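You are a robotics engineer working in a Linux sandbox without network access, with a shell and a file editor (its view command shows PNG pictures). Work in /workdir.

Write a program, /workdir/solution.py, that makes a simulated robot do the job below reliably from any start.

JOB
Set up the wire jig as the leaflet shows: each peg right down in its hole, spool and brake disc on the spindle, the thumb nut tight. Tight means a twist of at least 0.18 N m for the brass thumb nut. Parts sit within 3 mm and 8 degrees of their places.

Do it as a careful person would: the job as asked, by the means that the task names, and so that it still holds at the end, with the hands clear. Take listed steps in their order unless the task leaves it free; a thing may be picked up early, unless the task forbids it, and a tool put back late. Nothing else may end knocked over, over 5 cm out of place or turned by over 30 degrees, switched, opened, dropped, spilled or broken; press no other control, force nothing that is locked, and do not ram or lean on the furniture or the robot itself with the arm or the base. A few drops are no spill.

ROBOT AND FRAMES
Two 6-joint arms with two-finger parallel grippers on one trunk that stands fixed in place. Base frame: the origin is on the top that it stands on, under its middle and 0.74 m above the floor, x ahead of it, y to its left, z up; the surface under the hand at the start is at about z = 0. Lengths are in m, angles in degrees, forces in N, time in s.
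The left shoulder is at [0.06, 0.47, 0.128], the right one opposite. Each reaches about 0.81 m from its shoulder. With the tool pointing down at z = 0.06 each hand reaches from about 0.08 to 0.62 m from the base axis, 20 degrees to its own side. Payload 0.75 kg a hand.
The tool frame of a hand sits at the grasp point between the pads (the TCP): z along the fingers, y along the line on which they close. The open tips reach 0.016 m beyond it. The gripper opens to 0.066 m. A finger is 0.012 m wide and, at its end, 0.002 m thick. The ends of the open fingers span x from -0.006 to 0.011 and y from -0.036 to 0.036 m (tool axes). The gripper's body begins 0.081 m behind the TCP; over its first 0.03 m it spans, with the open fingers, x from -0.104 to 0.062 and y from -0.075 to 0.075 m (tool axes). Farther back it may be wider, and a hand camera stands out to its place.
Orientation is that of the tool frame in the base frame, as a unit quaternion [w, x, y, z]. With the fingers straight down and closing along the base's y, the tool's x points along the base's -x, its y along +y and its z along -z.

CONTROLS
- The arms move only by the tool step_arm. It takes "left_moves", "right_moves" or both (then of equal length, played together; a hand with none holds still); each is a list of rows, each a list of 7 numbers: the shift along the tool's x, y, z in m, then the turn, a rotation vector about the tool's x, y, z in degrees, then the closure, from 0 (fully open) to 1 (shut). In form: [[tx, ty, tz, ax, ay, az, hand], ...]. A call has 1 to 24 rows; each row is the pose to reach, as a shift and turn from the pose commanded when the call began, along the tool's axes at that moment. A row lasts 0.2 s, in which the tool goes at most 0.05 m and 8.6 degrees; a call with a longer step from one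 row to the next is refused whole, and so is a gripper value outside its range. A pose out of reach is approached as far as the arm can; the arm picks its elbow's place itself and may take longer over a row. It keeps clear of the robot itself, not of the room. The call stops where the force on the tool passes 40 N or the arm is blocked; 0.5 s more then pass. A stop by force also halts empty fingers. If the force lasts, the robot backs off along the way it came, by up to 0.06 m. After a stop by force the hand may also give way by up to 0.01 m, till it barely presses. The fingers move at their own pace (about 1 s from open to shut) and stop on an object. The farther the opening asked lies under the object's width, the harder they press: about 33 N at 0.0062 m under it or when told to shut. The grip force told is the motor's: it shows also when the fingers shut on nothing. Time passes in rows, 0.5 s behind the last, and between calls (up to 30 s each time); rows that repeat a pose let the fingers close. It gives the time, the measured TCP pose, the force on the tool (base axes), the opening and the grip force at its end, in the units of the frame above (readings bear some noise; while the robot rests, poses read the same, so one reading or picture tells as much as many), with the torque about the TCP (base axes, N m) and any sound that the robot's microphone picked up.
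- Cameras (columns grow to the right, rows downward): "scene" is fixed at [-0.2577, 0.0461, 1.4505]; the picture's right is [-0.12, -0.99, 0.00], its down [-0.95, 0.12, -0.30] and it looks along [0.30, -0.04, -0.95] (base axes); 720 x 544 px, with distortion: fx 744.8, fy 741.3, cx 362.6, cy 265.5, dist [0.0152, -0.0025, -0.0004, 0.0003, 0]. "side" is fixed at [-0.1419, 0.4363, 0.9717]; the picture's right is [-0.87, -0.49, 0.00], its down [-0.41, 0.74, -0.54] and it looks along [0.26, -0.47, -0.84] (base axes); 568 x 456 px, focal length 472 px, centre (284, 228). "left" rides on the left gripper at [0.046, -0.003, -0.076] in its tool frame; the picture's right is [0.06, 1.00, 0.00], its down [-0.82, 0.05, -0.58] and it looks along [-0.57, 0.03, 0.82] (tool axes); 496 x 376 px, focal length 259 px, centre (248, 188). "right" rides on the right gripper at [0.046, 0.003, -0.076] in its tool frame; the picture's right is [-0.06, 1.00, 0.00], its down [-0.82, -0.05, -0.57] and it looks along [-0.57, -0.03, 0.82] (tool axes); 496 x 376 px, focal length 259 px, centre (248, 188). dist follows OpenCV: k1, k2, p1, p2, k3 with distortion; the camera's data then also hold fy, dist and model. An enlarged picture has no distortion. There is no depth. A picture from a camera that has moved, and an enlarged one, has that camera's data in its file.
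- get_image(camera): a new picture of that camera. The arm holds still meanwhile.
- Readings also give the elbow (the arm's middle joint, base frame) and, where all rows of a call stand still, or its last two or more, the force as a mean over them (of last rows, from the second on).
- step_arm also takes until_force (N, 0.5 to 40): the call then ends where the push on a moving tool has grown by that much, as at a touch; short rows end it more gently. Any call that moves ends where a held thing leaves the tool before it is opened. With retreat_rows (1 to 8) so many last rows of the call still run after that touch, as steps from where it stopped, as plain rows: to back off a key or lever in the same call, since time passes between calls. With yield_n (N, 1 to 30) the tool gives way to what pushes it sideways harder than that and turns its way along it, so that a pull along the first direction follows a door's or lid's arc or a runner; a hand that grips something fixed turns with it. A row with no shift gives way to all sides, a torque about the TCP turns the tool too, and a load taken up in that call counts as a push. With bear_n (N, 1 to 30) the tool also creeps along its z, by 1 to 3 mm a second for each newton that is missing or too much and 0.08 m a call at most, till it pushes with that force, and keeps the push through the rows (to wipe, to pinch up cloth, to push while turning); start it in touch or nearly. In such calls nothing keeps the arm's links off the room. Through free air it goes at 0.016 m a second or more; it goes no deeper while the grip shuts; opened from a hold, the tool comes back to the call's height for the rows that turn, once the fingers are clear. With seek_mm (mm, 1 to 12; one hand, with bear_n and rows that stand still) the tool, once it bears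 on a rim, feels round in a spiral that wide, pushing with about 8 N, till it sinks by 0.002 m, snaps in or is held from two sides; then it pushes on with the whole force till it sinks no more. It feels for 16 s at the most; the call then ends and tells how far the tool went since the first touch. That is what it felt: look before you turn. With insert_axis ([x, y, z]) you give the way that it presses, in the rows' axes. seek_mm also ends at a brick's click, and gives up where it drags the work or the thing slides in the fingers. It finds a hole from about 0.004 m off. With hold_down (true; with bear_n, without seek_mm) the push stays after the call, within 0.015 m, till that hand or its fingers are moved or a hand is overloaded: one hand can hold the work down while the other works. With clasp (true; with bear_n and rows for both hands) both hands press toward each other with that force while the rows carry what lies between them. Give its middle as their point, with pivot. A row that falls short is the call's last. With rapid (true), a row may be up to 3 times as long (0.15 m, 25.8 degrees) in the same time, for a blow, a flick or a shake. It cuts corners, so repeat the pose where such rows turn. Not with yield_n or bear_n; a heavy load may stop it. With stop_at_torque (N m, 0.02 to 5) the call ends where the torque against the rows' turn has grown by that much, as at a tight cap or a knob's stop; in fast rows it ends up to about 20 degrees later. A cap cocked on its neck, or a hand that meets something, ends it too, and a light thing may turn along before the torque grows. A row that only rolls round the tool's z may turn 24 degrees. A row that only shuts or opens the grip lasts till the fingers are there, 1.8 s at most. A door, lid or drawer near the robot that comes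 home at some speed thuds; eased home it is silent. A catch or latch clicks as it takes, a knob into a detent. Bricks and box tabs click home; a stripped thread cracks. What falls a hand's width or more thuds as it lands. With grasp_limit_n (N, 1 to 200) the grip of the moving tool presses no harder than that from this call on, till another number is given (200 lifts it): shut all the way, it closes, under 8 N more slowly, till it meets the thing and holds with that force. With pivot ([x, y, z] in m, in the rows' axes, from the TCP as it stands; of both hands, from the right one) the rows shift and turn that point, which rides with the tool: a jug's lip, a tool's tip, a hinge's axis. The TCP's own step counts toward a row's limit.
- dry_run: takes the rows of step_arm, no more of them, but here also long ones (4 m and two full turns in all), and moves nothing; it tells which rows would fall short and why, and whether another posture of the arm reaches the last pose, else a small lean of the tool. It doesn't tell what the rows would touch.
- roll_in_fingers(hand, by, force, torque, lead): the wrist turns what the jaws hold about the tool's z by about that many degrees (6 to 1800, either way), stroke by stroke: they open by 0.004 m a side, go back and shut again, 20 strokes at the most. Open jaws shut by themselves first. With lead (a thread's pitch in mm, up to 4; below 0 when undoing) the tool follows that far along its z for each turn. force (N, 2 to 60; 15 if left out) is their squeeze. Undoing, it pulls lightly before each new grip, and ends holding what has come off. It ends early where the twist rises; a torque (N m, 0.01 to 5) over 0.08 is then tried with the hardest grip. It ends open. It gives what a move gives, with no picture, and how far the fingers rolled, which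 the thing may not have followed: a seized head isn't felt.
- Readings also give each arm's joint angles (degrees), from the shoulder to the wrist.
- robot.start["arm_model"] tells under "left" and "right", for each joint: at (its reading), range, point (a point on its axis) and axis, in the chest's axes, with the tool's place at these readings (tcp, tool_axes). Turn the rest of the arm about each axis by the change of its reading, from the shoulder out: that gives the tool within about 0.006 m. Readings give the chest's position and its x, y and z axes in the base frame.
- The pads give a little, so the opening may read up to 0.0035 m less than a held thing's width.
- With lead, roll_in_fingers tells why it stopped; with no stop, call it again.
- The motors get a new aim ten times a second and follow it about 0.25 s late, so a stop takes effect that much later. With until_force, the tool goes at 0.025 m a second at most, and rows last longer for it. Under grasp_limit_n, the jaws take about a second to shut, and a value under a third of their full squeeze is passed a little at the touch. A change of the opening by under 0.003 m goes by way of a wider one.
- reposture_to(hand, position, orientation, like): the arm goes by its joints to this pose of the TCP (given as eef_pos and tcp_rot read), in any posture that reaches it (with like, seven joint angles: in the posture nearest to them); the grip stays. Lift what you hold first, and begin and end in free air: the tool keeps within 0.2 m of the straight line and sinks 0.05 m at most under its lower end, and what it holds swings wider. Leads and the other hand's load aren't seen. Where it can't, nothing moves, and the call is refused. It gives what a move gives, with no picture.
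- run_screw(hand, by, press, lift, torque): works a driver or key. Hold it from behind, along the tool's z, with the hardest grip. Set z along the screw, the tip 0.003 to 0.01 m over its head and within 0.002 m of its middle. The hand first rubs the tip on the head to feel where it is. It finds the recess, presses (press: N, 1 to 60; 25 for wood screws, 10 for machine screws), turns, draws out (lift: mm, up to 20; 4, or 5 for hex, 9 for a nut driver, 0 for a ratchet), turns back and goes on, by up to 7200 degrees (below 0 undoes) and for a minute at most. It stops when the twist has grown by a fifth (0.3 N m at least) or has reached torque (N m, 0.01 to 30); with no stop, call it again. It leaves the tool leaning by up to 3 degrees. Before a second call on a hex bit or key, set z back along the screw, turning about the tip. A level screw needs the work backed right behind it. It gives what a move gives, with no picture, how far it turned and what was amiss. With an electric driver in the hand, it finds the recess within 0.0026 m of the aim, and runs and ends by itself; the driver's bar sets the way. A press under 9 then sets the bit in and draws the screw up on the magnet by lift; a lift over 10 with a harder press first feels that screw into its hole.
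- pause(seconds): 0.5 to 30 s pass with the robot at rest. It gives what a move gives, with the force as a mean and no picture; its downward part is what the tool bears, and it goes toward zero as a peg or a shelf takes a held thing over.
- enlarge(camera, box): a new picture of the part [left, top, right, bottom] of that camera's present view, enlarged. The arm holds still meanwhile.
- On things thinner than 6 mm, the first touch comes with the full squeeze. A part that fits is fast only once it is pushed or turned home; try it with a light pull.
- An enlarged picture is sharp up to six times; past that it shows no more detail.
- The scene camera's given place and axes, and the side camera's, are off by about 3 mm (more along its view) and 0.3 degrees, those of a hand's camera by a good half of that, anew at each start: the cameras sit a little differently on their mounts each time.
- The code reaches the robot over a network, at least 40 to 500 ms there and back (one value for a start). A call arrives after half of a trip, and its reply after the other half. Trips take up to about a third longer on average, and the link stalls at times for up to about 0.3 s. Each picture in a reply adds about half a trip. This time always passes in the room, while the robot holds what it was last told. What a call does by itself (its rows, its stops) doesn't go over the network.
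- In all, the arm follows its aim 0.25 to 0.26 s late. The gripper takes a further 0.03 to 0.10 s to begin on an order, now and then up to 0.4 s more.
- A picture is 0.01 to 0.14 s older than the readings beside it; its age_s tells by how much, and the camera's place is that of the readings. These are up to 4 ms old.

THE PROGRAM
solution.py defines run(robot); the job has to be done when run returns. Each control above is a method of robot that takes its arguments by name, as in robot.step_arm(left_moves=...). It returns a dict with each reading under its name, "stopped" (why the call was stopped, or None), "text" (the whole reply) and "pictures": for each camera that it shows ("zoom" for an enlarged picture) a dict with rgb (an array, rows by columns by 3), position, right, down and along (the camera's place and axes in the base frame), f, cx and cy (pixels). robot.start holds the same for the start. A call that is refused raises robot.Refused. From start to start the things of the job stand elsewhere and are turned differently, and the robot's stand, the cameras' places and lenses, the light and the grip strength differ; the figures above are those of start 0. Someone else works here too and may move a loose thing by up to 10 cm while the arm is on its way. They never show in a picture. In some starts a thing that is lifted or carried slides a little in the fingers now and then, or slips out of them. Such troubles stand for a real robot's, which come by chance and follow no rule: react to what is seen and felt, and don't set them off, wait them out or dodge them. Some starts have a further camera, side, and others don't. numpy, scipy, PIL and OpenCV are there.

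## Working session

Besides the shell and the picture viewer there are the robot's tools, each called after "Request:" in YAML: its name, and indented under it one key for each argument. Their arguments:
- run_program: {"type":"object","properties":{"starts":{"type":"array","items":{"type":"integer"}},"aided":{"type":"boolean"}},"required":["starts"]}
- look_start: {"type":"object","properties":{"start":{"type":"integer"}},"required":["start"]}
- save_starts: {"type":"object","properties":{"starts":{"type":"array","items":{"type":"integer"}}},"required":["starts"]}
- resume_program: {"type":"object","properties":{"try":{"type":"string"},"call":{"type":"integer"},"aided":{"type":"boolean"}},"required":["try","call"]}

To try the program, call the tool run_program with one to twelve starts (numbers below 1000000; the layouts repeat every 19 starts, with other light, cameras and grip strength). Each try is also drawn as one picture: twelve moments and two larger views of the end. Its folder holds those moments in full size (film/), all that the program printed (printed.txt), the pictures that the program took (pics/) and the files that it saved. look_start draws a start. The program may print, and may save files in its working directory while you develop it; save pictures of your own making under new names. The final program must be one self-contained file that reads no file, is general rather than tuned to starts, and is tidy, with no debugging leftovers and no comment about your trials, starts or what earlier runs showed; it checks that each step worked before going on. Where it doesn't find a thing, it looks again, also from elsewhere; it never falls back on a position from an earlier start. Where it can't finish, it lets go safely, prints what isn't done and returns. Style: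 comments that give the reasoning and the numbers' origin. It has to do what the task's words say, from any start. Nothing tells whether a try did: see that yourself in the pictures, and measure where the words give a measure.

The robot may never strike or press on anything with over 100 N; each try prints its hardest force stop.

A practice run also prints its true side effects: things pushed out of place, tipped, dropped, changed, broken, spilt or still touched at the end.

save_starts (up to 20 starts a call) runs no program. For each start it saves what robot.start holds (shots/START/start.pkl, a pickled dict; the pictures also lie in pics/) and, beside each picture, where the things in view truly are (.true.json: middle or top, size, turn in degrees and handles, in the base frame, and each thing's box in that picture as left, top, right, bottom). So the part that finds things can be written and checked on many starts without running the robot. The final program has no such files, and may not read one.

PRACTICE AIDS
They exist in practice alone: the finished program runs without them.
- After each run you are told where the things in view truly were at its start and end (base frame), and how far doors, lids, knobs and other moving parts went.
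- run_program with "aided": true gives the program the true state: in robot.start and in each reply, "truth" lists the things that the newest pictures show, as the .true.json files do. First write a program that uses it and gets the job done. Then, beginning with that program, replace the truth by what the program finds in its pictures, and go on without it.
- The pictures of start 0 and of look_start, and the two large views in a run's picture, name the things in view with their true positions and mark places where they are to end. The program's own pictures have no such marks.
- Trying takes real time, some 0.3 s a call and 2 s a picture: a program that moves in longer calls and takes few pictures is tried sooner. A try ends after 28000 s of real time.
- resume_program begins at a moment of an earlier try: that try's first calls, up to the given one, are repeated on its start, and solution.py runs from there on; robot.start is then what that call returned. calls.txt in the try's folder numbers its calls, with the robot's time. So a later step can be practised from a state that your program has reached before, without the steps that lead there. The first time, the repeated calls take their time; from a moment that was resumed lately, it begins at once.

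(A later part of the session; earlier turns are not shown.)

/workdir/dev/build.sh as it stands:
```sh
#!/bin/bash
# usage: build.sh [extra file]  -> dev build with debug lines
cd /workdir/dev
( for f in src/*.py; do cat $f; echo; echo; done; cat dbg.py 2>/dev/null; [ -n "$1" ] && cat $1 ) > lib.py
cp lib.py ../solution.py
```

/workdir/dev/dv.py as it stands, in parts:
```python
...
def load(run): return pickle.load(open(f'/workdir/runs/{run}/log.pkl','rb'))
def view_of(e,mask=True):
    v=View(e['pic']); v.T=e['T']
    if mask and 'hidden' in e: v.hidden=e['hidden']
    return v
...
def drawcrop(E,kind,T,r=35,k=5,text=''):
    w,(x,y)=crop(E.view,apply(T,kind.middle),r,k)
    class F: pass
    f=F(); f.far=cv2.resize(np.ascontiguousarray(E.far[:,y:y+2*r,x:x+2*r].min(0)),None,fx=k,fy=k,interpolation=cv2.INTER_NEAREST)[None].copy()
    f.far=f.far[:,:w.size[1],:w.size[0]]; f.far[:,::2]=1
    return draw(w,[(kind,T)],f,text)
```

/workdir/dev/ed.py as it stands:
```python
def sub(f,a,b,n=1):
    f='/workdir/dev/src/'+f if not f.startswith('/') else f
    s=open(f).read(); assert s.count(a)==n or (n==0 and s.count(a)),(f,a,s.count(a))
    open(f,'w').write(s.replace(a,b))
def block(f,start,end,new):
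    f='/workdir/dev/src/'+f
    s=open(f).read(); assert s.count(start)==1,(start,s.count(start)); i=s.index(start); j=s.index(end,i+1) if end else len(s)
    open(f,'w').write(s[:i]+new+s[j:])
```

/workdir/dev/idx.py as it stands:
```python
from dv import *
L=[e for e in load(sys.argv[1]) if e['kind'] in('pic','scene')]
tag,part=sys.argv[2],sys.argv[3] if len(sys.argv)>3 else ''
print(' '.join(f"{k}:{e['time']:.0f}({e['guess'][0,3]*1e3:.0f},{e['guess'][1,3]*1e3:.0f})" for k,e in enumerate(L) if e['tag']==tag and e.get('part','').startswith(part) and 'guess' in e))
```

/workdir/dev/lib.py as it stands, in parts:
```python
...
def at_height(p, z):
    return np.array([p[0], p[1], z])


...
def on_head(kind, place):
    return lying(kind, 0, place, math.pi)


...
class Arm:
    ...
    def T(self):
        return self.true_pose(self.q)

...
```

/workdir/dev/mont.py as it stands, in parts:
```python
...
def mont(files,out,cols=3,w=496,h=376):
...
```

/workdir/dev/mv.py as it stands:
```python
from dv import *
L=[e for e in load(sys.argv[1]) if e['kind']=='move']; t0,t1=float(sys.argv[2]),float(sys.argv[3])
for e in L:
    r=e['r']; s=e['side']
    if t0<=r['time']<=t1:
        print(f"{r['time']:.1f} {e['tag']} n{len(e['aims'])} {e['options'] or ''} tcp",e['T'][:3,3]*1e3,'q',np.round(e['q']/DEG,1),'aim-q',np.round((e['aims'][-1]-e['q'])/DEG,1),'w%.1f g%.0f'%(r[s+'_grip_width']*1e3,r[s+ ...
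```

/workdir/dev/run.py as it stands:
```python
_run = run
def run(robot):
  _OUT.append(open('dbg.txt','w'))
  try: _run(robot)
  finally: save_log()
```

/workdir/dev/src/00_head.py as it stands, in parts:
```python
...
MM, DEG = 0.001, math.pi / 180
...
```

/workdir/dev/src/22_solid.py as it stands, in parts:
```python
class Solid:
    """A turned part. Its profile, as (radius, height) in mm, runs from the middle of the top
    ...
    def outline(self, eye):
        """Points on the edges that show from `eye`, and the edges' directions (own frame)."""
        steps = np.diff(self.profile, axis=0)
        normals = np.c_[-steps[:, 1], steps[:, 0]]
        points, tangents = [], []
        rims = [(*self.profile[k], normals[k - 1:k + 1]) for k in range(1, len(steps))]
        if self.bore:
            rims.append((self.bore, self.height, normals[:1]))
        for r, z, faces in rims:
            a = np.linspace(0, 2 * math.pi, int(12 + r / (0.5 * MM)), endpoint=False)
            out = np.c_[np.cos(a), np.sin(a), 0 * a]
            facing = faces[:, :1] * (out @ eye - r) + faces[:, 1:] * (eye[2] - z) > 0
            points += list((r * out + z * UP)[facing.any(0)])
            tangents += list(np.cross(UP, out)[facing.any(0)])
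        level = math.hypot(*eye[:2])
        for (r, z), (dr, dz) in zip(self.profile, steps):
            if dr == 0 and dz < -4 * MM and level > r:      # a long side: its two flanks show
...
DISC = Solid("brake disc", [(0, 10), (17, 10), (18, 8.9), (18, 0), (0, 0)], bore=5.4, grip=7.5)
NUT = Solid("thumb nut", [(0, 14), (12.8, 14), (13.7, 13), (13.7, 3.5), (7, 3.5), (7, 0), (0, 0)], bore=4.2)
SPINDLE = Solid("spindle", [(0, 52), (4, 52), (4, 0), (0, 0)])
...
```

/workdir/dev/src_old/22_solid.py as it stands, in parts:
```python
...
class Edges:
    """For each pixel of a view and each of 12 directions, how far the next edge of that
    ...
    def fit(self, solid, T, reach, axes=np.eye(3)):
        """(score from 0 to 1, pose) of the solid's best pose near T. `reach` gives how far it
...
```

View /tmp/m.png

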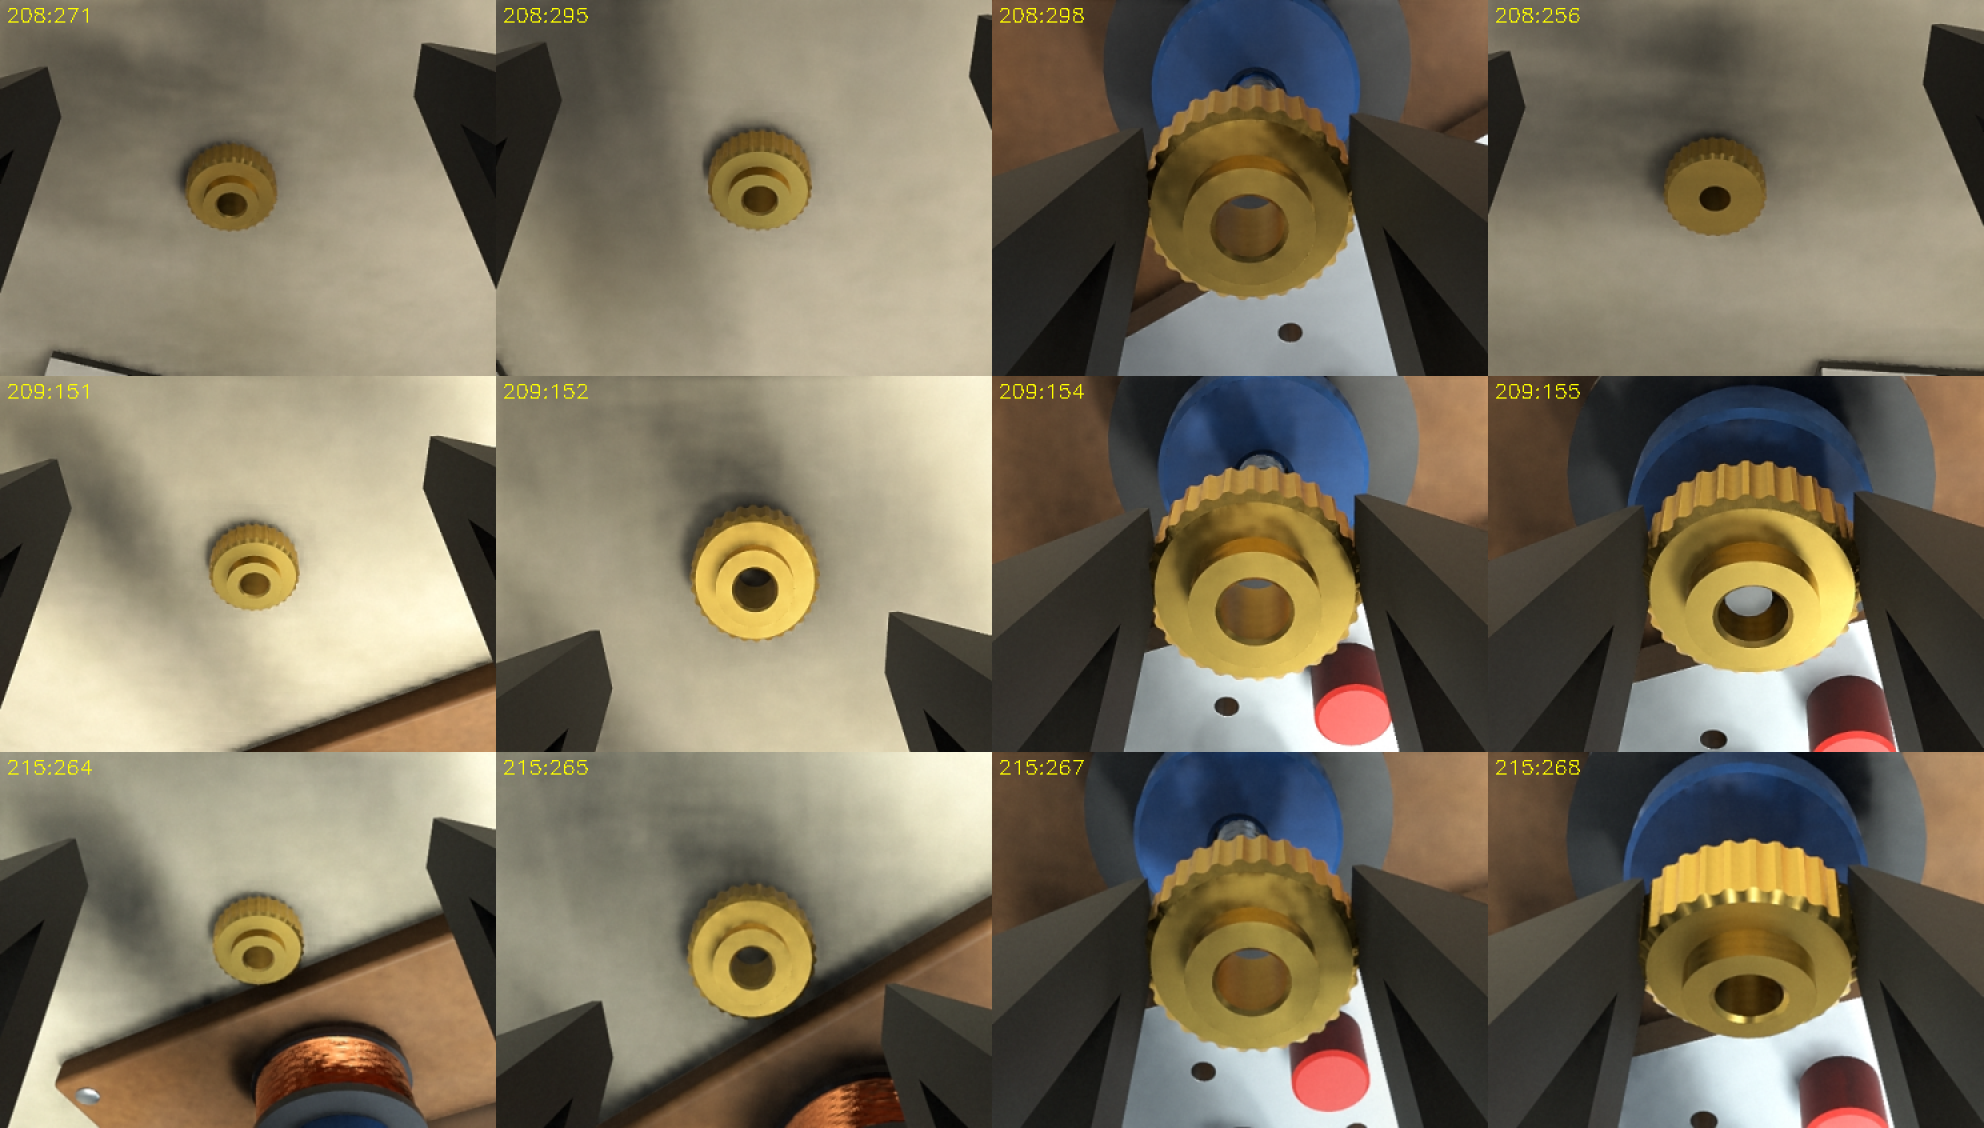

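```bash
cd /workdir/dev; python3 - <<'E'
from ed import *
sub('22_solid.py','''            rims.append((self.bore, self.height, normals[:1]))
''','''            rims += [(self.bore, self.height, normals[:1]), (self.bore, 0, normals[-1:])]
''')
E
./build.sh run.py; cat > a21.py <<'E'
from dv import *
def edges(e):
    v=view_of(e); return Edges(v,np.clip(0.25*MM*v.f[0]/np.linalg.norm(e['guess'][:3,3]-v.eye),1.2,2.2))
down=[];up=[]
for run,ks,us in (('023_start208',(271,295),(256,)),('023_start209',(151,152),(137,)),('023_start215',(264,265),(249,)),('023_start210',(146,),(132,)),('023_start213',(),(157,172))):
    L=[e for e in load(run) if e['kind'] in('pic','scene')]
    down+=[(edges(L[k]),L[k]['guess']) for k in ks]; up+=[(edges(L[k]),L[k]['guess']) for k in us]
def mk(boss,h,bore,R=13.7,top=12.8,ch=1):
    return Solid('n',[(0,14),(top,14),(R,14-ch),(R,h),(boss,h),(boss,0),(0,0)],bore=bore)
def sc(N,S,flip):
    return np.array([E.fit(N,on_head(N,at_height(T[:3,3],0 if T[2,3]<.005 else T[2,3])) if flip else T,[.006,.006,0,0,0,0])[0] for E,T in S])
for a in [(7,3.5,4.2),(8,3.5,4.2),(8,4,4.2),(8,4.5,4.2),(8,5,4.2),(7.5,4,4.2),(8.5,4,4.2),(8,4,4.7),(8,4.5,4.7),(8,4,4.2,14),(8,4,4.2,13.4)]:
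    N=mk(*a); print(a,'down',sc(N,down,1),'as up %.2f'%sc(N,down,0).mean(),'| up',sc(N,up,0),'as down',sc(N,up,1))
E
python3 a21.py
```

```text
(7, 3.5, 4.2) down [0.4  0.4  0.4  0.3  0.44 0.32 0.41] as up 0.44 | up [0.58 0.56 0.56 0.58 0.48 0.42] as down [0.3  0.31 0.28 0.32 0.28 0.29]
(8, 3.5, 4.2) down [0.51 0.48 0.53 0.39 0.53 0.4  0.52] as up 0.44 | up [0.58 0.56 0.56 0.58 0.48 0.42] as down [0.26 0.29 0.27 0.3  0.27 0.27]
(8, 4, 4.2) down [0.55 0.48 0.54 0.39 0.52 0.39 0.57] as up 0.45 | up [0.6  0.58 0.56 0.62 0.49 0.46] as down [0.27 0.27 0.26 0.27 0.24 0.25]
(8, 4.5, 4.2) down [0.56 0.46 0.48 0.41 0.49 0.38 0.53] as up 0.46 | up [0.62 0.57 0.55 0.62 0.47 0.44] as down [0.26 0.26 0.25 0.26 0.25 0.27]
(8, 5, 4.2) down [0.51 0.42 0.47 0.39 0.42 0.35 0.5 ] as up 0.48 | up [0.64 0.55 0.56 0.61 0.48 0.43] as down [0.25 0.29 0.27 0.24 0.24 0.26]
(7.5, 4, 4.2) down [0.45 0.46 0.49 0.37 0.48 0.32 0.51] as up 0.45 | up [0.6  0.58 0.56 0.62 0.49 0.46] as down [0.27 0.29 0.27 0.28 0.26 0.27]
(8.5, 4, 4.2) down [0.49 0.43 0.5  0.41 0.52 0.36 0.52] as up 0.45 | up [0.6  0.58 0.56 0.62 0.49 0.46] as down [0.26 0.26 0.25 0.27 0.23 0.25]
(8, 4, 4.7) down [0.5  0.49 0.54 0.44 0.54 0.41 0.54] as up 0.44 | up [0.5  0.49 0.52 0.52 0.43 0.44] as down [0.26 0.25 0.26 0.27 0.22 0.25]
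(8, 4.5, 4.7) down [0.51 0.5  0.49 0.47 0.49 0.41 0.5 ] as up 0.45 | up [0.51 0.49 0.5  0.52 0.41 0.39] as down [0.25 0.28 0.23 0.25 0.25 0.26]
(8, 4, 4.2, 14) down [0.5  0.48 0.5  0.41 0.54 0.37 0.53] as up 0.40 | up [0.6  0.57 0.62 0.62 0.52 0.49] as down [0.28 0.26 0.31 0.3  0.26 0.29]
(8, 4, 4.2, 13.4) down [0.55 0.47 0.49 0.4  0.51 0.39 0.51] as up 0.45 | up [0.57 0.59 0.5  0.55 0.45 0.5 ] as down [0.24 0.27 0.23 0.23 0.21 0.22]
```

```bash
cd /workdir/dev; sed -i '/^for a in \[(7/,$d' a21.py; cat >> a21.py <<'E'
for prof,bore in [([(0,14),(12.8,14),(13.8,13),(13.8,5),(12.8,4),(8,4),(8,0),(0,0)],4.3),([(0,14),(13,14),(14,13),(14,5),(13,4),(8,4),(8,0),(0,0)],4.3),([(0,14),(13,14),(13.8,13),(13.8,4.5),(13,3.5),(8,3.5),(8,0),(5,0),(4.2,.8),(0,.8)],4.2),([(0,14),(13,14),(13.8,13),(13.8,5),(13,4),(8,4),(8,0),(0,0)],4.4)]:
    N=Solid('n',prof,bore=bore); print(prof,'\ndown',sc(N,down,1),'as up',sc(N,down,0),'\n up',sc(N,up,0),'as down',sc(N,up,1))
N=Solid('n',[(0,14),(13,14),(14,13),(14,5),(13,4),(8,4),(8,0),(0,0)],bore=4.3); ims=[]
for E,T in down[2:6]:
    s,F=E.fit(N,on_head(N,at_height(T[:3,3],0)),[.006,.006,0,0,0,0]); ims.append(drawcrop(E,N,F,r=95,k=2,text='%.2f'%s))
mont(ims,'/tmp/m.png',4,380,380)
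E
python3 a21.py
```

```text
[(0, 14), (12.8, 14), (13.8, 13), (13.8, 5), (12.8, 4), (8, 4), (8, 0), (0, 0)] 
down [0.59 0.53 0.56 0.47 0.51 0.38 0.57] as up [0.39 0.43 0.46 0.44 0.48 0.45 0.47] 
 up [0.61 0.55 0.57 0.61 0.49 0.44] as down [0.28 0.28 0.25 0.23 0.22 0.22]
[(0, 14), (13, 14), (14, 13), (14, 5), (13, 4), (8, 4), (8, 0), (0, 0)] 
down [0.57 0.53 0.58 0.47 0.56 0.39 0.57] as up [0.36 0.37 0.41 0.35 0.47 0.36 0.38] 
 up [0.61 0.66 0.68 0.67 0.58 0.55] as down [0.34 0.3  0.28 0.28 0.25 0.27]
[(0, 14), (13, 14), (13.8, 13), (13.8, 4.5), (13, 3.5), (8, 3.5), (8, 0), (5, 0), (4.2, 0.8), (0, 0.8)] 
down [0.54 0.54 0.55 0.48 0.52 0.47 0.53] as up [0.33 0.35 0.43 0.36 0.48 0.4  0.43] 
 up [0.6  0.65 0.67 0.66 0.56 0.54] as down [0.28 0.25 0.26 0.25 0.22 0.25]
[(0, 14), (13, 14), (13.8, 13), (13.8, 5), (13, 4), (8, 4), (8, 0), (0, 0)] 
down [0.56 0.54 0.58 0.48 0.52 0.44 0.57] as up [0.36 0.38 0.44 0.39 0.5  0.41 0.45] 
 up [0.58 0.6  0.63 0.61 0.55 0.49] as down [0.28 0.28 0.24 0.25 0.21 0.27]
```

View /tmp/m.png

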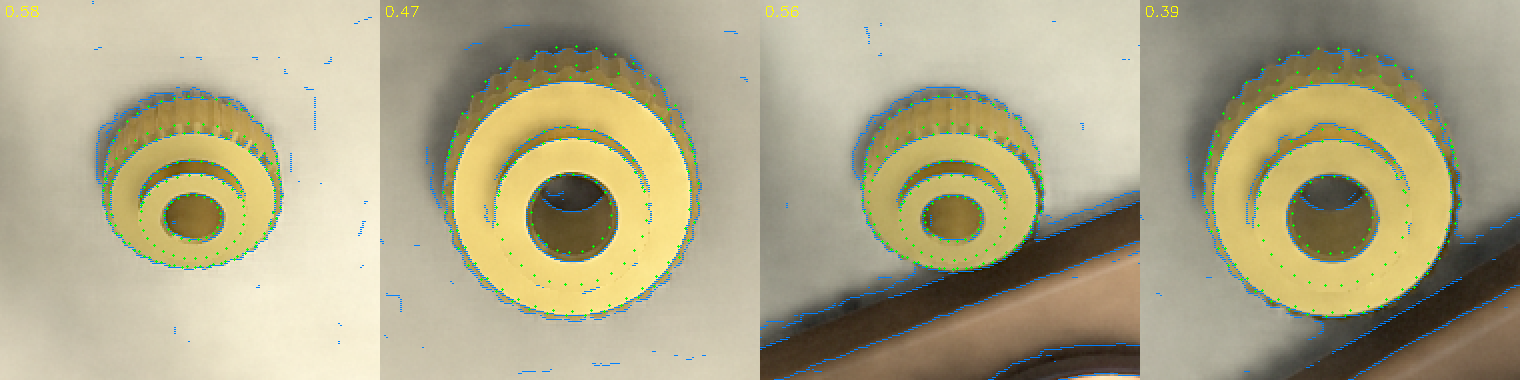

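```bash
cd /workdir/dev; python3 - <<'E'
from ed import *
sub('22_solid.py','[(0, 14), (12.8, 14), (13.7, 13), (13.7, 3.5), (7, 3.5), (7, 0), (0, 0)], bore=4.2)','[(0, 14), (13, 14), (14, 13), (14, 5), (13, 4), (8, 4), (8, 0), (0, 0)], bore=4.3)')
E
./build.sh run.py; sed -n '/== red peg 0 278/,/== red peg 1/p' ../runs/023_start214/dbg.txt | grep -v "^sight\|^block\|^plan" | cut -c1-220; python3 idx.py 023_start214 locate red; echo;  sed -n '/== spool 0/,/== brake/p' ../runs/023_start215/dbg.txt | grep -v "^sight\|^block\|^plan" | cut -c1-150;  python3 mv.py 023_start215 950 968 | cut -c1-200
```

```text
== red peg 0 278.00
loose spo0.73(139,-194,1) whi0.69(244,186,1) red0.69(263,118,1) whi0.66(294,185,1) whi0.63(194,136,1) bra0.61(326,-250,1) whi0.60(194,236,1) thu0.58(475,-414,1) whi0.36(235,87,1)
identify red peg [0.36 0.3  0.36 0.21 0.17 0.21 0.23 0.07 0.15 0.21 0.27] [ 1.58 -5.3   0.  ]
loose spo0.73(139,-194,1) whi0.69(194,136,1) whi0.69(244,186,1) whi0.66(294,185,1) bra0.61(326,-250,1) whi0.60(194,236,1) thu0.58(475,-414,1) red0.44(267,110,1) whi0.36(235,87,1)
identify red peg [0.28 0.2  0.25 0.15 0.08 0.   0.08 0.16 0.13 0.   0.18] [1.91 9.34 0.  ]
loose spo0.73(139,-194,1) whi0.70(194,136,1) whi0.69(244,186,1) whi0.66(294,185,1) bra0.61(326,-250,1) whi0.61(195,236,1) thu0.58(475,-414,1) whi0.36(235,87,1)
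loose spo0.73(139,-194,1) whi0.70(194,136,1) whi0.69(244,186,1) whi0.66(294,185,1) bra0.61(326,-250,1) whi0.61(195,236,1) thu0.58(475,-414,1) red0.56(265,125,1) whi0.36(235,87,1)
identify red peg [0.27 0.24 0.27 0.09 0.21 0.18 0.28 0.14 0.19 0.12 0.22] [-3.54 -4.88 -0.  ]
errors right [-0.64  0.03  0.04  2.05  0.88 -1.45] [ 7.87  4.88 -1.31]
loose spo0.73(139,-194,1) whi0.70(194,136,1) whi0.69(244,186,1) whi0.66(294,185,1) bra0.61(326,-250,1) whi0.61(195,236,1) thu0.58(475,-414,1) whi0.36(235,87,1)
loose spo0.73(139,-194,1) bra0.72(324,-251,1) whi0.70(194,136,1) whi0.69(244,186,1) whi0.66(294,185,1) whi0.61(195,236,1) thu0.58(475,-414,1) whi0.36(235,87,1)
TROUBLE no red peg is to be found
== red peg 1 424.30
29:156(194,186) 36:196(244,135) 42:236(295,235) 58:305(263,118) 63:326(267,110) 72:367(265,125) 99:478(263,118) 104:499(268,110) 113:540(265,125) 135:622(262,118) 140:643(267,111) 149:684(265,125) 171:766(263,117) 176:787(268,111) 185:826(265,125)

== spool 0 919.60
identify spool [0.59] [ 0.24 -0.6   0.  ]
refit 0.66 [-0.53  0.62  0.  ]
at grasp [-0.5  -0.83 -0.52]
hold 0.72 [-0.36  0.11  1.02] -1.15 55.40
dab 0 [0. 0.] [-0.18 -0.31 -5.97] [1.9, 2.1, 1.3]
push [ 1.07  3.65 13.53] [0.9, -0.1, 21.2]
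push [ 1.09  3.77 13.46] [-0.4, -1.8, 23.4]
push [ 1.05  3.87 13.43] [-3.5, -9.7, 26.7]
hold 0.19 [2.56 0.08 3.67] -3.98 7.90
TROUBLE the right arm was stopped: stopped in row 7 (right hand): the force on the tool passed its limit at 47 N (the readings are from after the stop
== spool 1 967.10
seated spool 0.55 [ 0.51  0.28 -0.28] 0.46 [ 0.03 -0.71  1.  ] True 970.10
== brake disc 0 970.10
950.8 thread n2  tcp [224.58 -41.32 103.41] q [69.9 23.6 81.  -1.7 75.4 -4.5] aim-q [ 0.3 -0.4 -0.5 -0.2 -0.1  0.1] w55.4 g23 F [-3.5, -10.9, -3.0] tz 0.0 
952.2 thread n4  tcp [223.65 -40.64  92.57] q [70.  23.9 82.6 -1.7 73.1 -4.3] aim-q [ 0.2 -0.1  0.2  0.  -0.   0.2] w55.4 g23 F [1.9, 2.1, 1.3] tz 0.12 
955.5 thread n13  tcp [224.5  -37.52  60.16] q [70.1 25.9 86.  -1.7 66.6 -4.7] aim-q [-0.   1.3  1.4 -0.  -1.4  0. ] w7.9 g23 F [0.9, -0.1, 21.2] tz 0.0 
957.1 thread n5  tcp [224.43 -37.63  60.11] q [70.1 25.5 86.5 -1.8 65.9 -4.2] aim-q [-0.   1.8  1.1  0.1 -1.1  0.1] w7.9 g24 F [-0.4, -1.8, 23.4] tz 0.16 
958.9 thread n6  tcp [224.44 -37.71  60.11] q [70.  25.3 86.8 -1.5 65.5 -4.5] aim-q [-0.2  2.3  1.   0.  -1.2 -0.2] w7.9 g23 F [-3.5, -9.7, 26.7] tz -0.1 
962.2 thread n9  tcp [224.36 -37.72  60.71] q [70.1 26.2 85.3 -1.7 67.6 -4.4] aim-q [-0.1 -3.8 -4.9 -0.2  7.7 -0.1] w7.9 g24 F [2.4, 7.1, 4.4] tz -0.08 stopped in row 7 (right hand): the force on the 
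963.2 thread n2  tcp [224.36 -37.81  60.7 ] q [70.  26.1 85.5 -1.6 67.4 -4.4] aim-q [ 0.  -0.6 -0.2 -0.   0.1  0. ] w7.9 g23 F [2.4, 9.3, 0.4] tz -0.02 
964.5 thread n2  tcp [225.11 -36.12  60.75] q [70.  26.1 85.5 -1.6 66.8 -4.5] aim-q [ 0.  -0.6 -0.2 -0.1  0.7  0.1] w19.8 g0 F [3.6, 10.9, -1.0] tz -0.01 
965.9 thread n4  tcp [225.15 -35.79  77.23] q [70.  24.8 84.3 -1.7 69.  -4.5] aim-q [-0.  -1.  -0.7  0.1  0.4 -0. ] w19.8 g0 F [0.0, -0.4, -5.0] tz 0.03 
967.1 thread n3  tcp [224.39 -36.4  112.65] q [70.  22.5 80.9 -1.4 74.4 -4.5] aim-q [ 0.1 -0.5 -1.1 -0.   0.7  0. ] w19.8 g0 F [-0.8, -0.4, -5.0] tz -0.13 
```

```bash
cd /workdir; wc -l dev/src/*.py dev/*.py; ls runs | tail -20
```

```text
    46 dev/src/00_head.py
   108 dev/src/10_geom.py
    84 dev/src/20_view.py
    85 dev/src/22_solid.py
    88 dev/src/23_edges.py
   120 dev/src/25_jig.py
    41 dev/src/26_leaflet.py
   228 dev/src/27_bench.py
   289 dev/src/30_arm.py
   356 dev/src/40_hand.py
   319 dev/src/50_job.py
    15 dev/src/60_run.py
    18 dev/a1.py
    14 dev/a10.py
    28 dev/a11.py
    11 dev/a12.py
    15 dev/a13.py
    12 dev/a14.py
    11 dev/a15.py
     8 dev/a16.py
    14 dev/a17.py
    10 dev/a18.py
    10 dev/a19.py
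    49 dev/a2.py
    11 dev/a20.py
    17 dev/a21.py
    24 dev/a22.py
     9 dev/a23.py
    14 dev/a24.py
     7 dev/a25.py
    12 dev/a3.py
    15 dev/a4.py
    16 dev/a5.py
    18 dev/a6.py
    12 dev/a7.py
    10 dev/a8.py
     9 dev/a9.py
    65 dev/base.py
     9 dev/cu.py
    15 dev/dbg.py
    28 dev/dv.py
    18 dev/e1.py
    38 dev/e10.py
    17 dev/e11.py
    24 dev/e2.py
    18 dev/e3.py
    42 dev/e4.py
    27 dev/e5.py
    18 dev/e6.py
    17 dev/e7.py
    10 dev/e8.py
    30 dev/e9.py
     8 dev/ed.py
     9 dev/idn.py
     4 dev/idx.py
  1823 dev/lib.py
    12 dev/mont.py
     6 dev/mv.py
    11 dev/nutplot.py
     7 dev/raw.py
     0 dev/res.py
     5 dev/run.py
     7 dev/show.py
    28 dev/vis.py
    30 dev/x.py
    17 dev/x_drop.py
    29 dev/x_nut.py
    32 dev/x_nut2.py
  4557 total
020_start201
020_start202
020_start203
020_start204
020_start205
021_start193
021_start194
021_start205
021_start54
022_start194
022_start198
022_start38
023_start207
023_start208
023_start209
023_start210
023_start211
023_start213
023_start214
023_start215
```

```bash
cd /workdir/dev; cat src/00_head.py src/10_geom.py src/20_view.py src/22_solid.py
```

```text
import math
from collections import namedtuple
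from contextlib import contextmanager

import cv2
import numpy as np
from scipy.optimize import least_squares
from scipy.spatial.transform import Rotation

MM, DEG = 0.001, math.pi / 180
PIXEL_CENTRE = 0.5
DARK = 12.0
CLEAR_EDGE = 0.03
PLATE_Z = 0.026
PITCH = 0.032
HOLE_R = 0.0032
SPINDLE_X = 0.128
WRIST_TO_TCP = 0.20
NEAR_REACH, FAR_REACH = 0.14, 0.592
LIMIT_MARGIN = 6 * DEG
FULL_OPENING = 0.066
FRICTION = np.radians([0.27, 0.53, 0.47, 0.19, 0.16, 0.28])
SAG = np.radians([0.0, -0.7, 0.0, 0.0, -0.1, 0.0])
STILL = 0.06 * DEG
ROW_SHIFT, ROW_TURN, MOST_ROWS = 0.045, 7.8 * DEG, 24
FINGER_OUTLINE = np.array([[-0.003, -0.0005, 0.017], [0.008, -0.0005, 0.017], [0.008, 0.003, 0.017],
                           [-0.022, 0.002, -0.05], [0.028, 0.002, -0.05], [0.028, 0.02, -0.05],
                           [0.028, 0.06, -0.05], [-0.022, 0.06, -0.05]])
BOARD_Z = 0.013
SPOT_NOISE = 0.2
ADAPT = 0.4
OVER_GRAIN, FAINTEST_EDGE = 2.5, 0.006
LEAFLET_SCORE = 0.45
BLOCK_Z, BLOCK_HALF = 0.021, 0.075
COLLAR_Z = 0.018
THREAD_RUN, THREAD_PITCH = 0.007, 0.00125
AREA = np.array([[-0.10, -0.60], [0.68, 0.60]])
WORTH_A_LOOK, LIKELY, SURE = 0.36, 0.45, 0.55
PAD = np.array([0.0025, 0.0, 0.012])
HOVER = 0.05
MOST_DABS = 48
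DOWN = 0.002
SEARCH_POINTS = np.array([[0.1, 0.23, 0], [0.36, 0.26, 0], [0.19, 0.0, 0], [0.1, -0.22, 0], [0.36, -0.28, 0]])
WIDE = 0.052
RUNNING_GRIP = 20
SNUG, TWISTS = 0.12, (0.26, 0.26, 0.24, 0.24, 0.22, 0.22, 0.2, 0.2)
UP = np.array([0.0, 0.0, 1.0])


def rot(v):
    """Rotation matrix of a rotation vector (Rodrigues' formula)."""
    x, y, z = v
    a = math.sqrt(x * x + y * y + z * z)
    if a < 1e-12:
        return np.eye(3)
    k = np.array([[0, -z, y], [z, 0, -x], [-y, x, 0]]) / a
    return np.eye(3) + math.sin(a) * k + (1 - math.cos(a)) * k @ k


def rotvec(R):
    return Rotation.from_matrix(R).as_rotvec()


def pose(R, p):
    T = np.eye(4)
    T[:3, :3], T[:3, 3] = R, p
    return T


def inverse(T):
    return pose(T[:3, :3].T, -T[:3, :3].T @ T[:3, 3])


def apply(T, points):
    return np.asarray(points) @ T[:3, :3].T + T[:3, 3]


def shifted(T, d):
    return pose(T[:3, :3], T[:3, 3] + d)


def unit(v):
    return np.asarray(v, float) / np.linalg.norm(v)


def heading(angle):
    return np.array([math.cos(angle), math.sin(angle), 0.0])


def ring(count):
    return np.array([heading(2 * math.pi * k / count) for k in range(count)])


def wrap(angle):
    return (angle + math.pi) % (2 * math.pi) - math.pi


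def at_height(p, z):
    return np.array([p[0], p[1], z])


def apart(a, b):
    """Level distance of two points."""
    return math.hypot(a[0] - b[0], a[1] - b[1])


def angle_between(a, b):
    return math.acos(np.clip(unit(a) @ unit(b), -1, 1))


def fingers_down(yaw, lean=0.0):
    """Tool axes with the camera looking along `yaw`; a positive lean points the
    fingers that way too, so that the camera's side is the lower one."""
    return rot([0, 0, yaw]) @ rot([0, -lean, 0]) @ np.diag([-1.0, 1.0, -1.0])


def between(A, B, t):
    w = rotvec(B[:3, :3] @ A[:3, :3].T)
    return pose(rot(w * t) @ A[:3, :3], A[:3, 3] + t * (B[:3, 3] - A[:3, 3]))


def level_fit(points, marks):
    """The level shift and turn that lays the points best on the marks."""
    a, b = points - points.mean(0), marks - marks.mean(0)
    R = rot([0, 0, math.atan2(np.cross(a, b)[:, 2].sum(), (a * b).sum())])
    return pose(R, marks.mean(0) - R @ points.mean(0))


def rod(a, b, radius):
    """A cylinder from a to b, as (frame, radius, bottom, top)."""
    a, b = sorted(np.array([a, b], float), key=lambda end: end[2])
    turn = np.cross(UP, unit(b - a)) / np.sinc(angle_between(b - a, UP) / math.pi)
    return pose(rot(turn), a), radius, 0.0, np.linalg.norm(b - a)


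def spin(angle):
    return pose(rot([0, 0, angle]), np.zeros(3))


def upright(place):
    return pose(np.eye(3), place)


def stands(T):
    return T[2, 2] > 0.9


def tipped(T):
    return abs(T[2, 2]) < 0.9


def box_points(low, high, spacing):
    ticks = [np.linspace(a, b, math.ceil((b - a) / spacing) + 1) for a, b in zip(low, high)]
    return np.stack(np.meshgrid(*ticks), -1).reshape(-1, 3)
class View:
    """A picture with its camera. T is the camera's pose: right, down, along, place."""

    def __init__(self, picture):
        self.rgb = np.asarray(picture["rgb"])
        self.f = np.array([picture["f"], picture.get("fy", picture["f"])], float)
        self.c = np.array([picture["cx"], picture["cy"]], float) - PIXEL_CENTRE
        self.radial = np.asarray(picture.get("dist", [0, 0]), float)[:2]
        axes = np.array([picture["right"], picture["down"], picture["along"]]).T
        self.T = pose(Rotation.from_matrix(axes).as_matrix(), picture["position"])
        self.size = np.array(self.rgb.shape[1::-1])
        self.hidden = np.zeros(self.rgb.shape[:2], np.uint8)

    @property
    def eye(self):
        return self.T[:3, 3]

    def pixels(self):
        return np.stack(np.meshgrid(*map(np.arange, self.size)), -1)

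    def project(self, points):
        X = (np.asarray(points) - self.eye) @ self.T[:3, :3]
        n = X[..., :2] / np.maximum(X[..., 2:], 1e-4)
        if self.radial.any():
            r2 = np.minimum((n ** 2).sum(-1, keepdims=True), 1.0)
            n = n * (1 + self.radial[0] * r2 + self.radial[1] * r2 ** 2)
        return n * self.f + self.c

    def on_level(self, uv, z):
        """Where the rays of these pixels meet the height z (pictures without distortion)."""
        n = (np.asarray(uv, float) - self.c) / self.f
        d = np.concatenate([n, np.ones_like(n[..., :1])], -1) @ self.T[:3, :3].T
        return self.eye + d * (z - self.eye[2]) / np.minimum(d[..., 2:], -1e-3)

    def shows(self, uv, margin=2):
        """Which pixels lie in the picture and aren't hidden."""
        inside = ((uv >= margin) & (uv <= self.size - 1 - margin)).all(-1)
        ij = np.clip(uv, 0, self.size - 1).round().astype(int)
        return inside & (self.hidden[ij[..., 1], ij[..., 0]] == 0)

    def hide(self, points):
        """Mark what lies behind the convex body of these points."""
        points = points[(points - self.eye) @ self.T[:3, 2] > 0.02]
        if len(points):
            cv2.fillConvexPoly(self.hidden, cv2.convexHull(self.project(points).astype(np.int32)), 1)

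    def sample(self, uv, image=None):
        uv = np.asarray(uv, np.float32)
        grid = uv if uv.ndim == 3 else uv.reshape(1, -1, 2)
        out = cv2.remap(self.rgb if image is None else image, grid, None, cv2.INTER_LINEAR,
                        borderMode=cv2.BORDER_REPLICATE)
        return out.reshape(uv.shape[:-1] + out.shape[2:]).astype(np.float32)

    def colours(self, points):
        return self.sample(self.project(points)) + 1

    def box_round(self, points):
        """The box, of the picture's own shape, that holds these points."""
        uv = self.project(points).reshape(-1, 2)
        lo, hi = uv.min(0), uv.max(0)
        half = self.size / 2 * np.clip(((hi - lo) / self.size).max(), 1 / 6, 1)
        mid = np.clip((lo + hi) / 2, half, self.size - half)
        return [float(v) for v in (*(mid - half), *(mid + half))]


def from_above(views, low, high, step):
    """Views of one fixed camera, joined and redrawn as if it looked straight down. A level
    circle is then a circle of one size wherever it lies; a pixel is `step` wide on the table."""
    eye = views[0].eye
    w, h = (round((high[k] - low[k]) / step) for k in (0, 1))
    plan = View(dict(rgb=np.zeros((h, w, 3), np.float32), f=eye[2] / step, position=eye,
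                     cx=(eye[0] - low[0]) / step, cy=(high[1] - eye[1]) / step,
                     right=[1, 0, 0], down=[0, -1, 0], along=[0, 0, -1]))
    table, seen = plan.on_level(plan.pixels(), 0.0), np.zeros((h, w), bool)
    for view in views:
        uv = view.project(table)
        part, rgb = view.shows(uv), view.sample(uv)
        both = part & seen
        if both.sum() > 500:    # each picture has an exposure of its own
            rgb *= np.median((plan.rgb[both] + 1) / (rgb[both] + 1), axis=0)
        plan.rgb[part] = rgb[part]
        seen |= part
    plan.hidden[~seen] = 1
    return plan
class Solid:
    """A turned part. Its profile, as (radius, height) in mm, runs from the middle of the top
    face down the outside; height 0 is the face that it rests on. `bore` is the radius of the
    hole's mouth in the top face, `grip` the height at which the pads take it."""

    def __init__(self, name, profile, bore=0.0, grip=9):
        self.name, self.profile, self.bore, self.grip = name, np.array(profile) * MM, bore * MM, grip * MM
        self.radius, self.height = self.profile.max(0)
        self.tip = np.array([0, 0, self.profile[-1, 1]])
        self.middle, self.span = UP * self.height / 2, self.height / 2
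        self.head = Solid(name, [*profile[:4], (0, 0)]) if self.tip[2] < 0 else self

    def shown(self, T):
        """What shows of the part at rest: a standing peg has its pin in a hole."""
        return self.head if stands(T) else self

    def corners(self, T, margin):
        r = self.radius + margin
        return apply(T, [[x, y, z] for x in (-r, r) for y in (-r, r)
                         for z in (self.tip[2] - margin, self.height + margin)])

    def outline(self, eye):
        """Points on the edges that show from `eye`, and the edges' directions (own frame)."""
        steps = np.diff(self.profile, axis=0)
        normals = np.c_[-steps[:, 1], steps[:, 0]]
        points, tangents = [], []
        rims = [(*self.profile[k], normals[k - 1:k + 1]) for k in range(1, len(steps))]
        if self.bore:
            rims += [(self.bore, self.height, normals[:1]), (self.bore, 0, normals[-1:])]
        for r, z, faces in rims:
            a = np.linspace(0, 2 * math.pi, int(12 + r / (0.5 * MM)), endpoint=False)
            out = np.c_[np.cos(a), np.sin(a), 0 * a]
            facing = faces[:, :1] * (out @ eye - r) + faces[:, 1:] * (eye[2] - z) > 0
            points += list((r * out + z * UP)[facing.any(0)])
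            tangents += list(np.cross(UP, out)[facing.any(0)])
        level = math.hypot(*eye[:2])
        for (r, z), (dr, dz) in zip(self.profile, steps):
            if dr == 0 and dz < -4 * MM and level > r:      # a long side: its two flanks show
                for sign in (1, -1):
                    out = heading(math.atan2(eye[1], eye[0]) + sign * math.acos(r / level))
                    heights = np.arange(z - MM, z + dz, -2 * MM)
                    points += [r * out + h * UP for h in heights]
                    tangents += [UP] * len(heights)
        points, clear = np.array(points), np.ones(len(points), bool)
        slices = np.vstack([self.profile[:-1] + steps * k / 8 for k in range(8)])
        for r, z in slices:     # another slice of the part may lie between a point and the eye
            t = (z - points[:, 2]) / (eye[2] - points[:, 2])
            crossing = points + t[:, None] * (eye - points)
            clear &= (t < 1e-3) | (t > 1) | (np.hypot(*crossing[:, :2].T) > r - 0.1 * MM)
        return points[clear], np.array(tangents)[clear]


class Drawing:
    """Flat polygons, with their corners in mm, to be fitted like a Solid."""

    def __init__(self, polygons, spacing):
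        self.points, self.tangents = [], []
        for polygon in polygons:
            corners = np.c_[polygon, np.zeros(len(polygon))] * MM
            for a, b in zip(corners, np.roll(corners, -1, axis=0)):
                n = round(np.linalg.norm(b - a) / spacing)
                self.points += [a + (b - a) * (k + 0.5) / n for k in range(n)]
                self.tangents += [unit(b - a)] * n
        self.points, self.tangents = np.array(self.points), np.array(self.tangents)
        self.middle, self.span = self.points.mean(0), self.points.std(0).max()

    def outline(self, eye):
        return self.points, self.tangents


def rectangle(left, bottom, right, top):
    return [(left, bottom), (right, bottom), (right, top), (left, top)]


def peg(name, radius):
    return Solid(name, [(0, 18), (radius - 1, 18), (radius, 16.9), (radius, 0), (2.8, 0), (2.8, -10), (2, -11), (0, -11)])


BLACK, RED, WHITE = peg("black peg", 12), peg("red peg", 9), peg("white peg", 6)
SPOOL = Solid("spool", [(0, 26), (28, 26), (28, 23), (26.5, 23), (26.5, 3), (28, 3), (28, 0), (0, 0)], bore=4.3, grip=15)
OTHER_SPOOL = Solid("spare spool", [(0, 26), (30, 26), (30, 23), (28, 23), (28, 3), (30, 3), (30, 0), (0, 0)], bore=4.3)
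DISC = Solid("brake disc", [(0, 10), (17, 10), (18, 8.9), (18, 0), (0, 0)], bore=5.4, grip=7.5)
NUT = Solid("thumb nut", [(0, 14), (13, 14), (14, 13), (14, 5), (13, 4), (8, 4), (8, 0), (0, 0)], bore=4.3)
SPINDLE = Solid("spindle", [(0, 52), (4, 52), (4, 0), (0, 0)])
PEGS = (BLACK, RED, WHITE)
```

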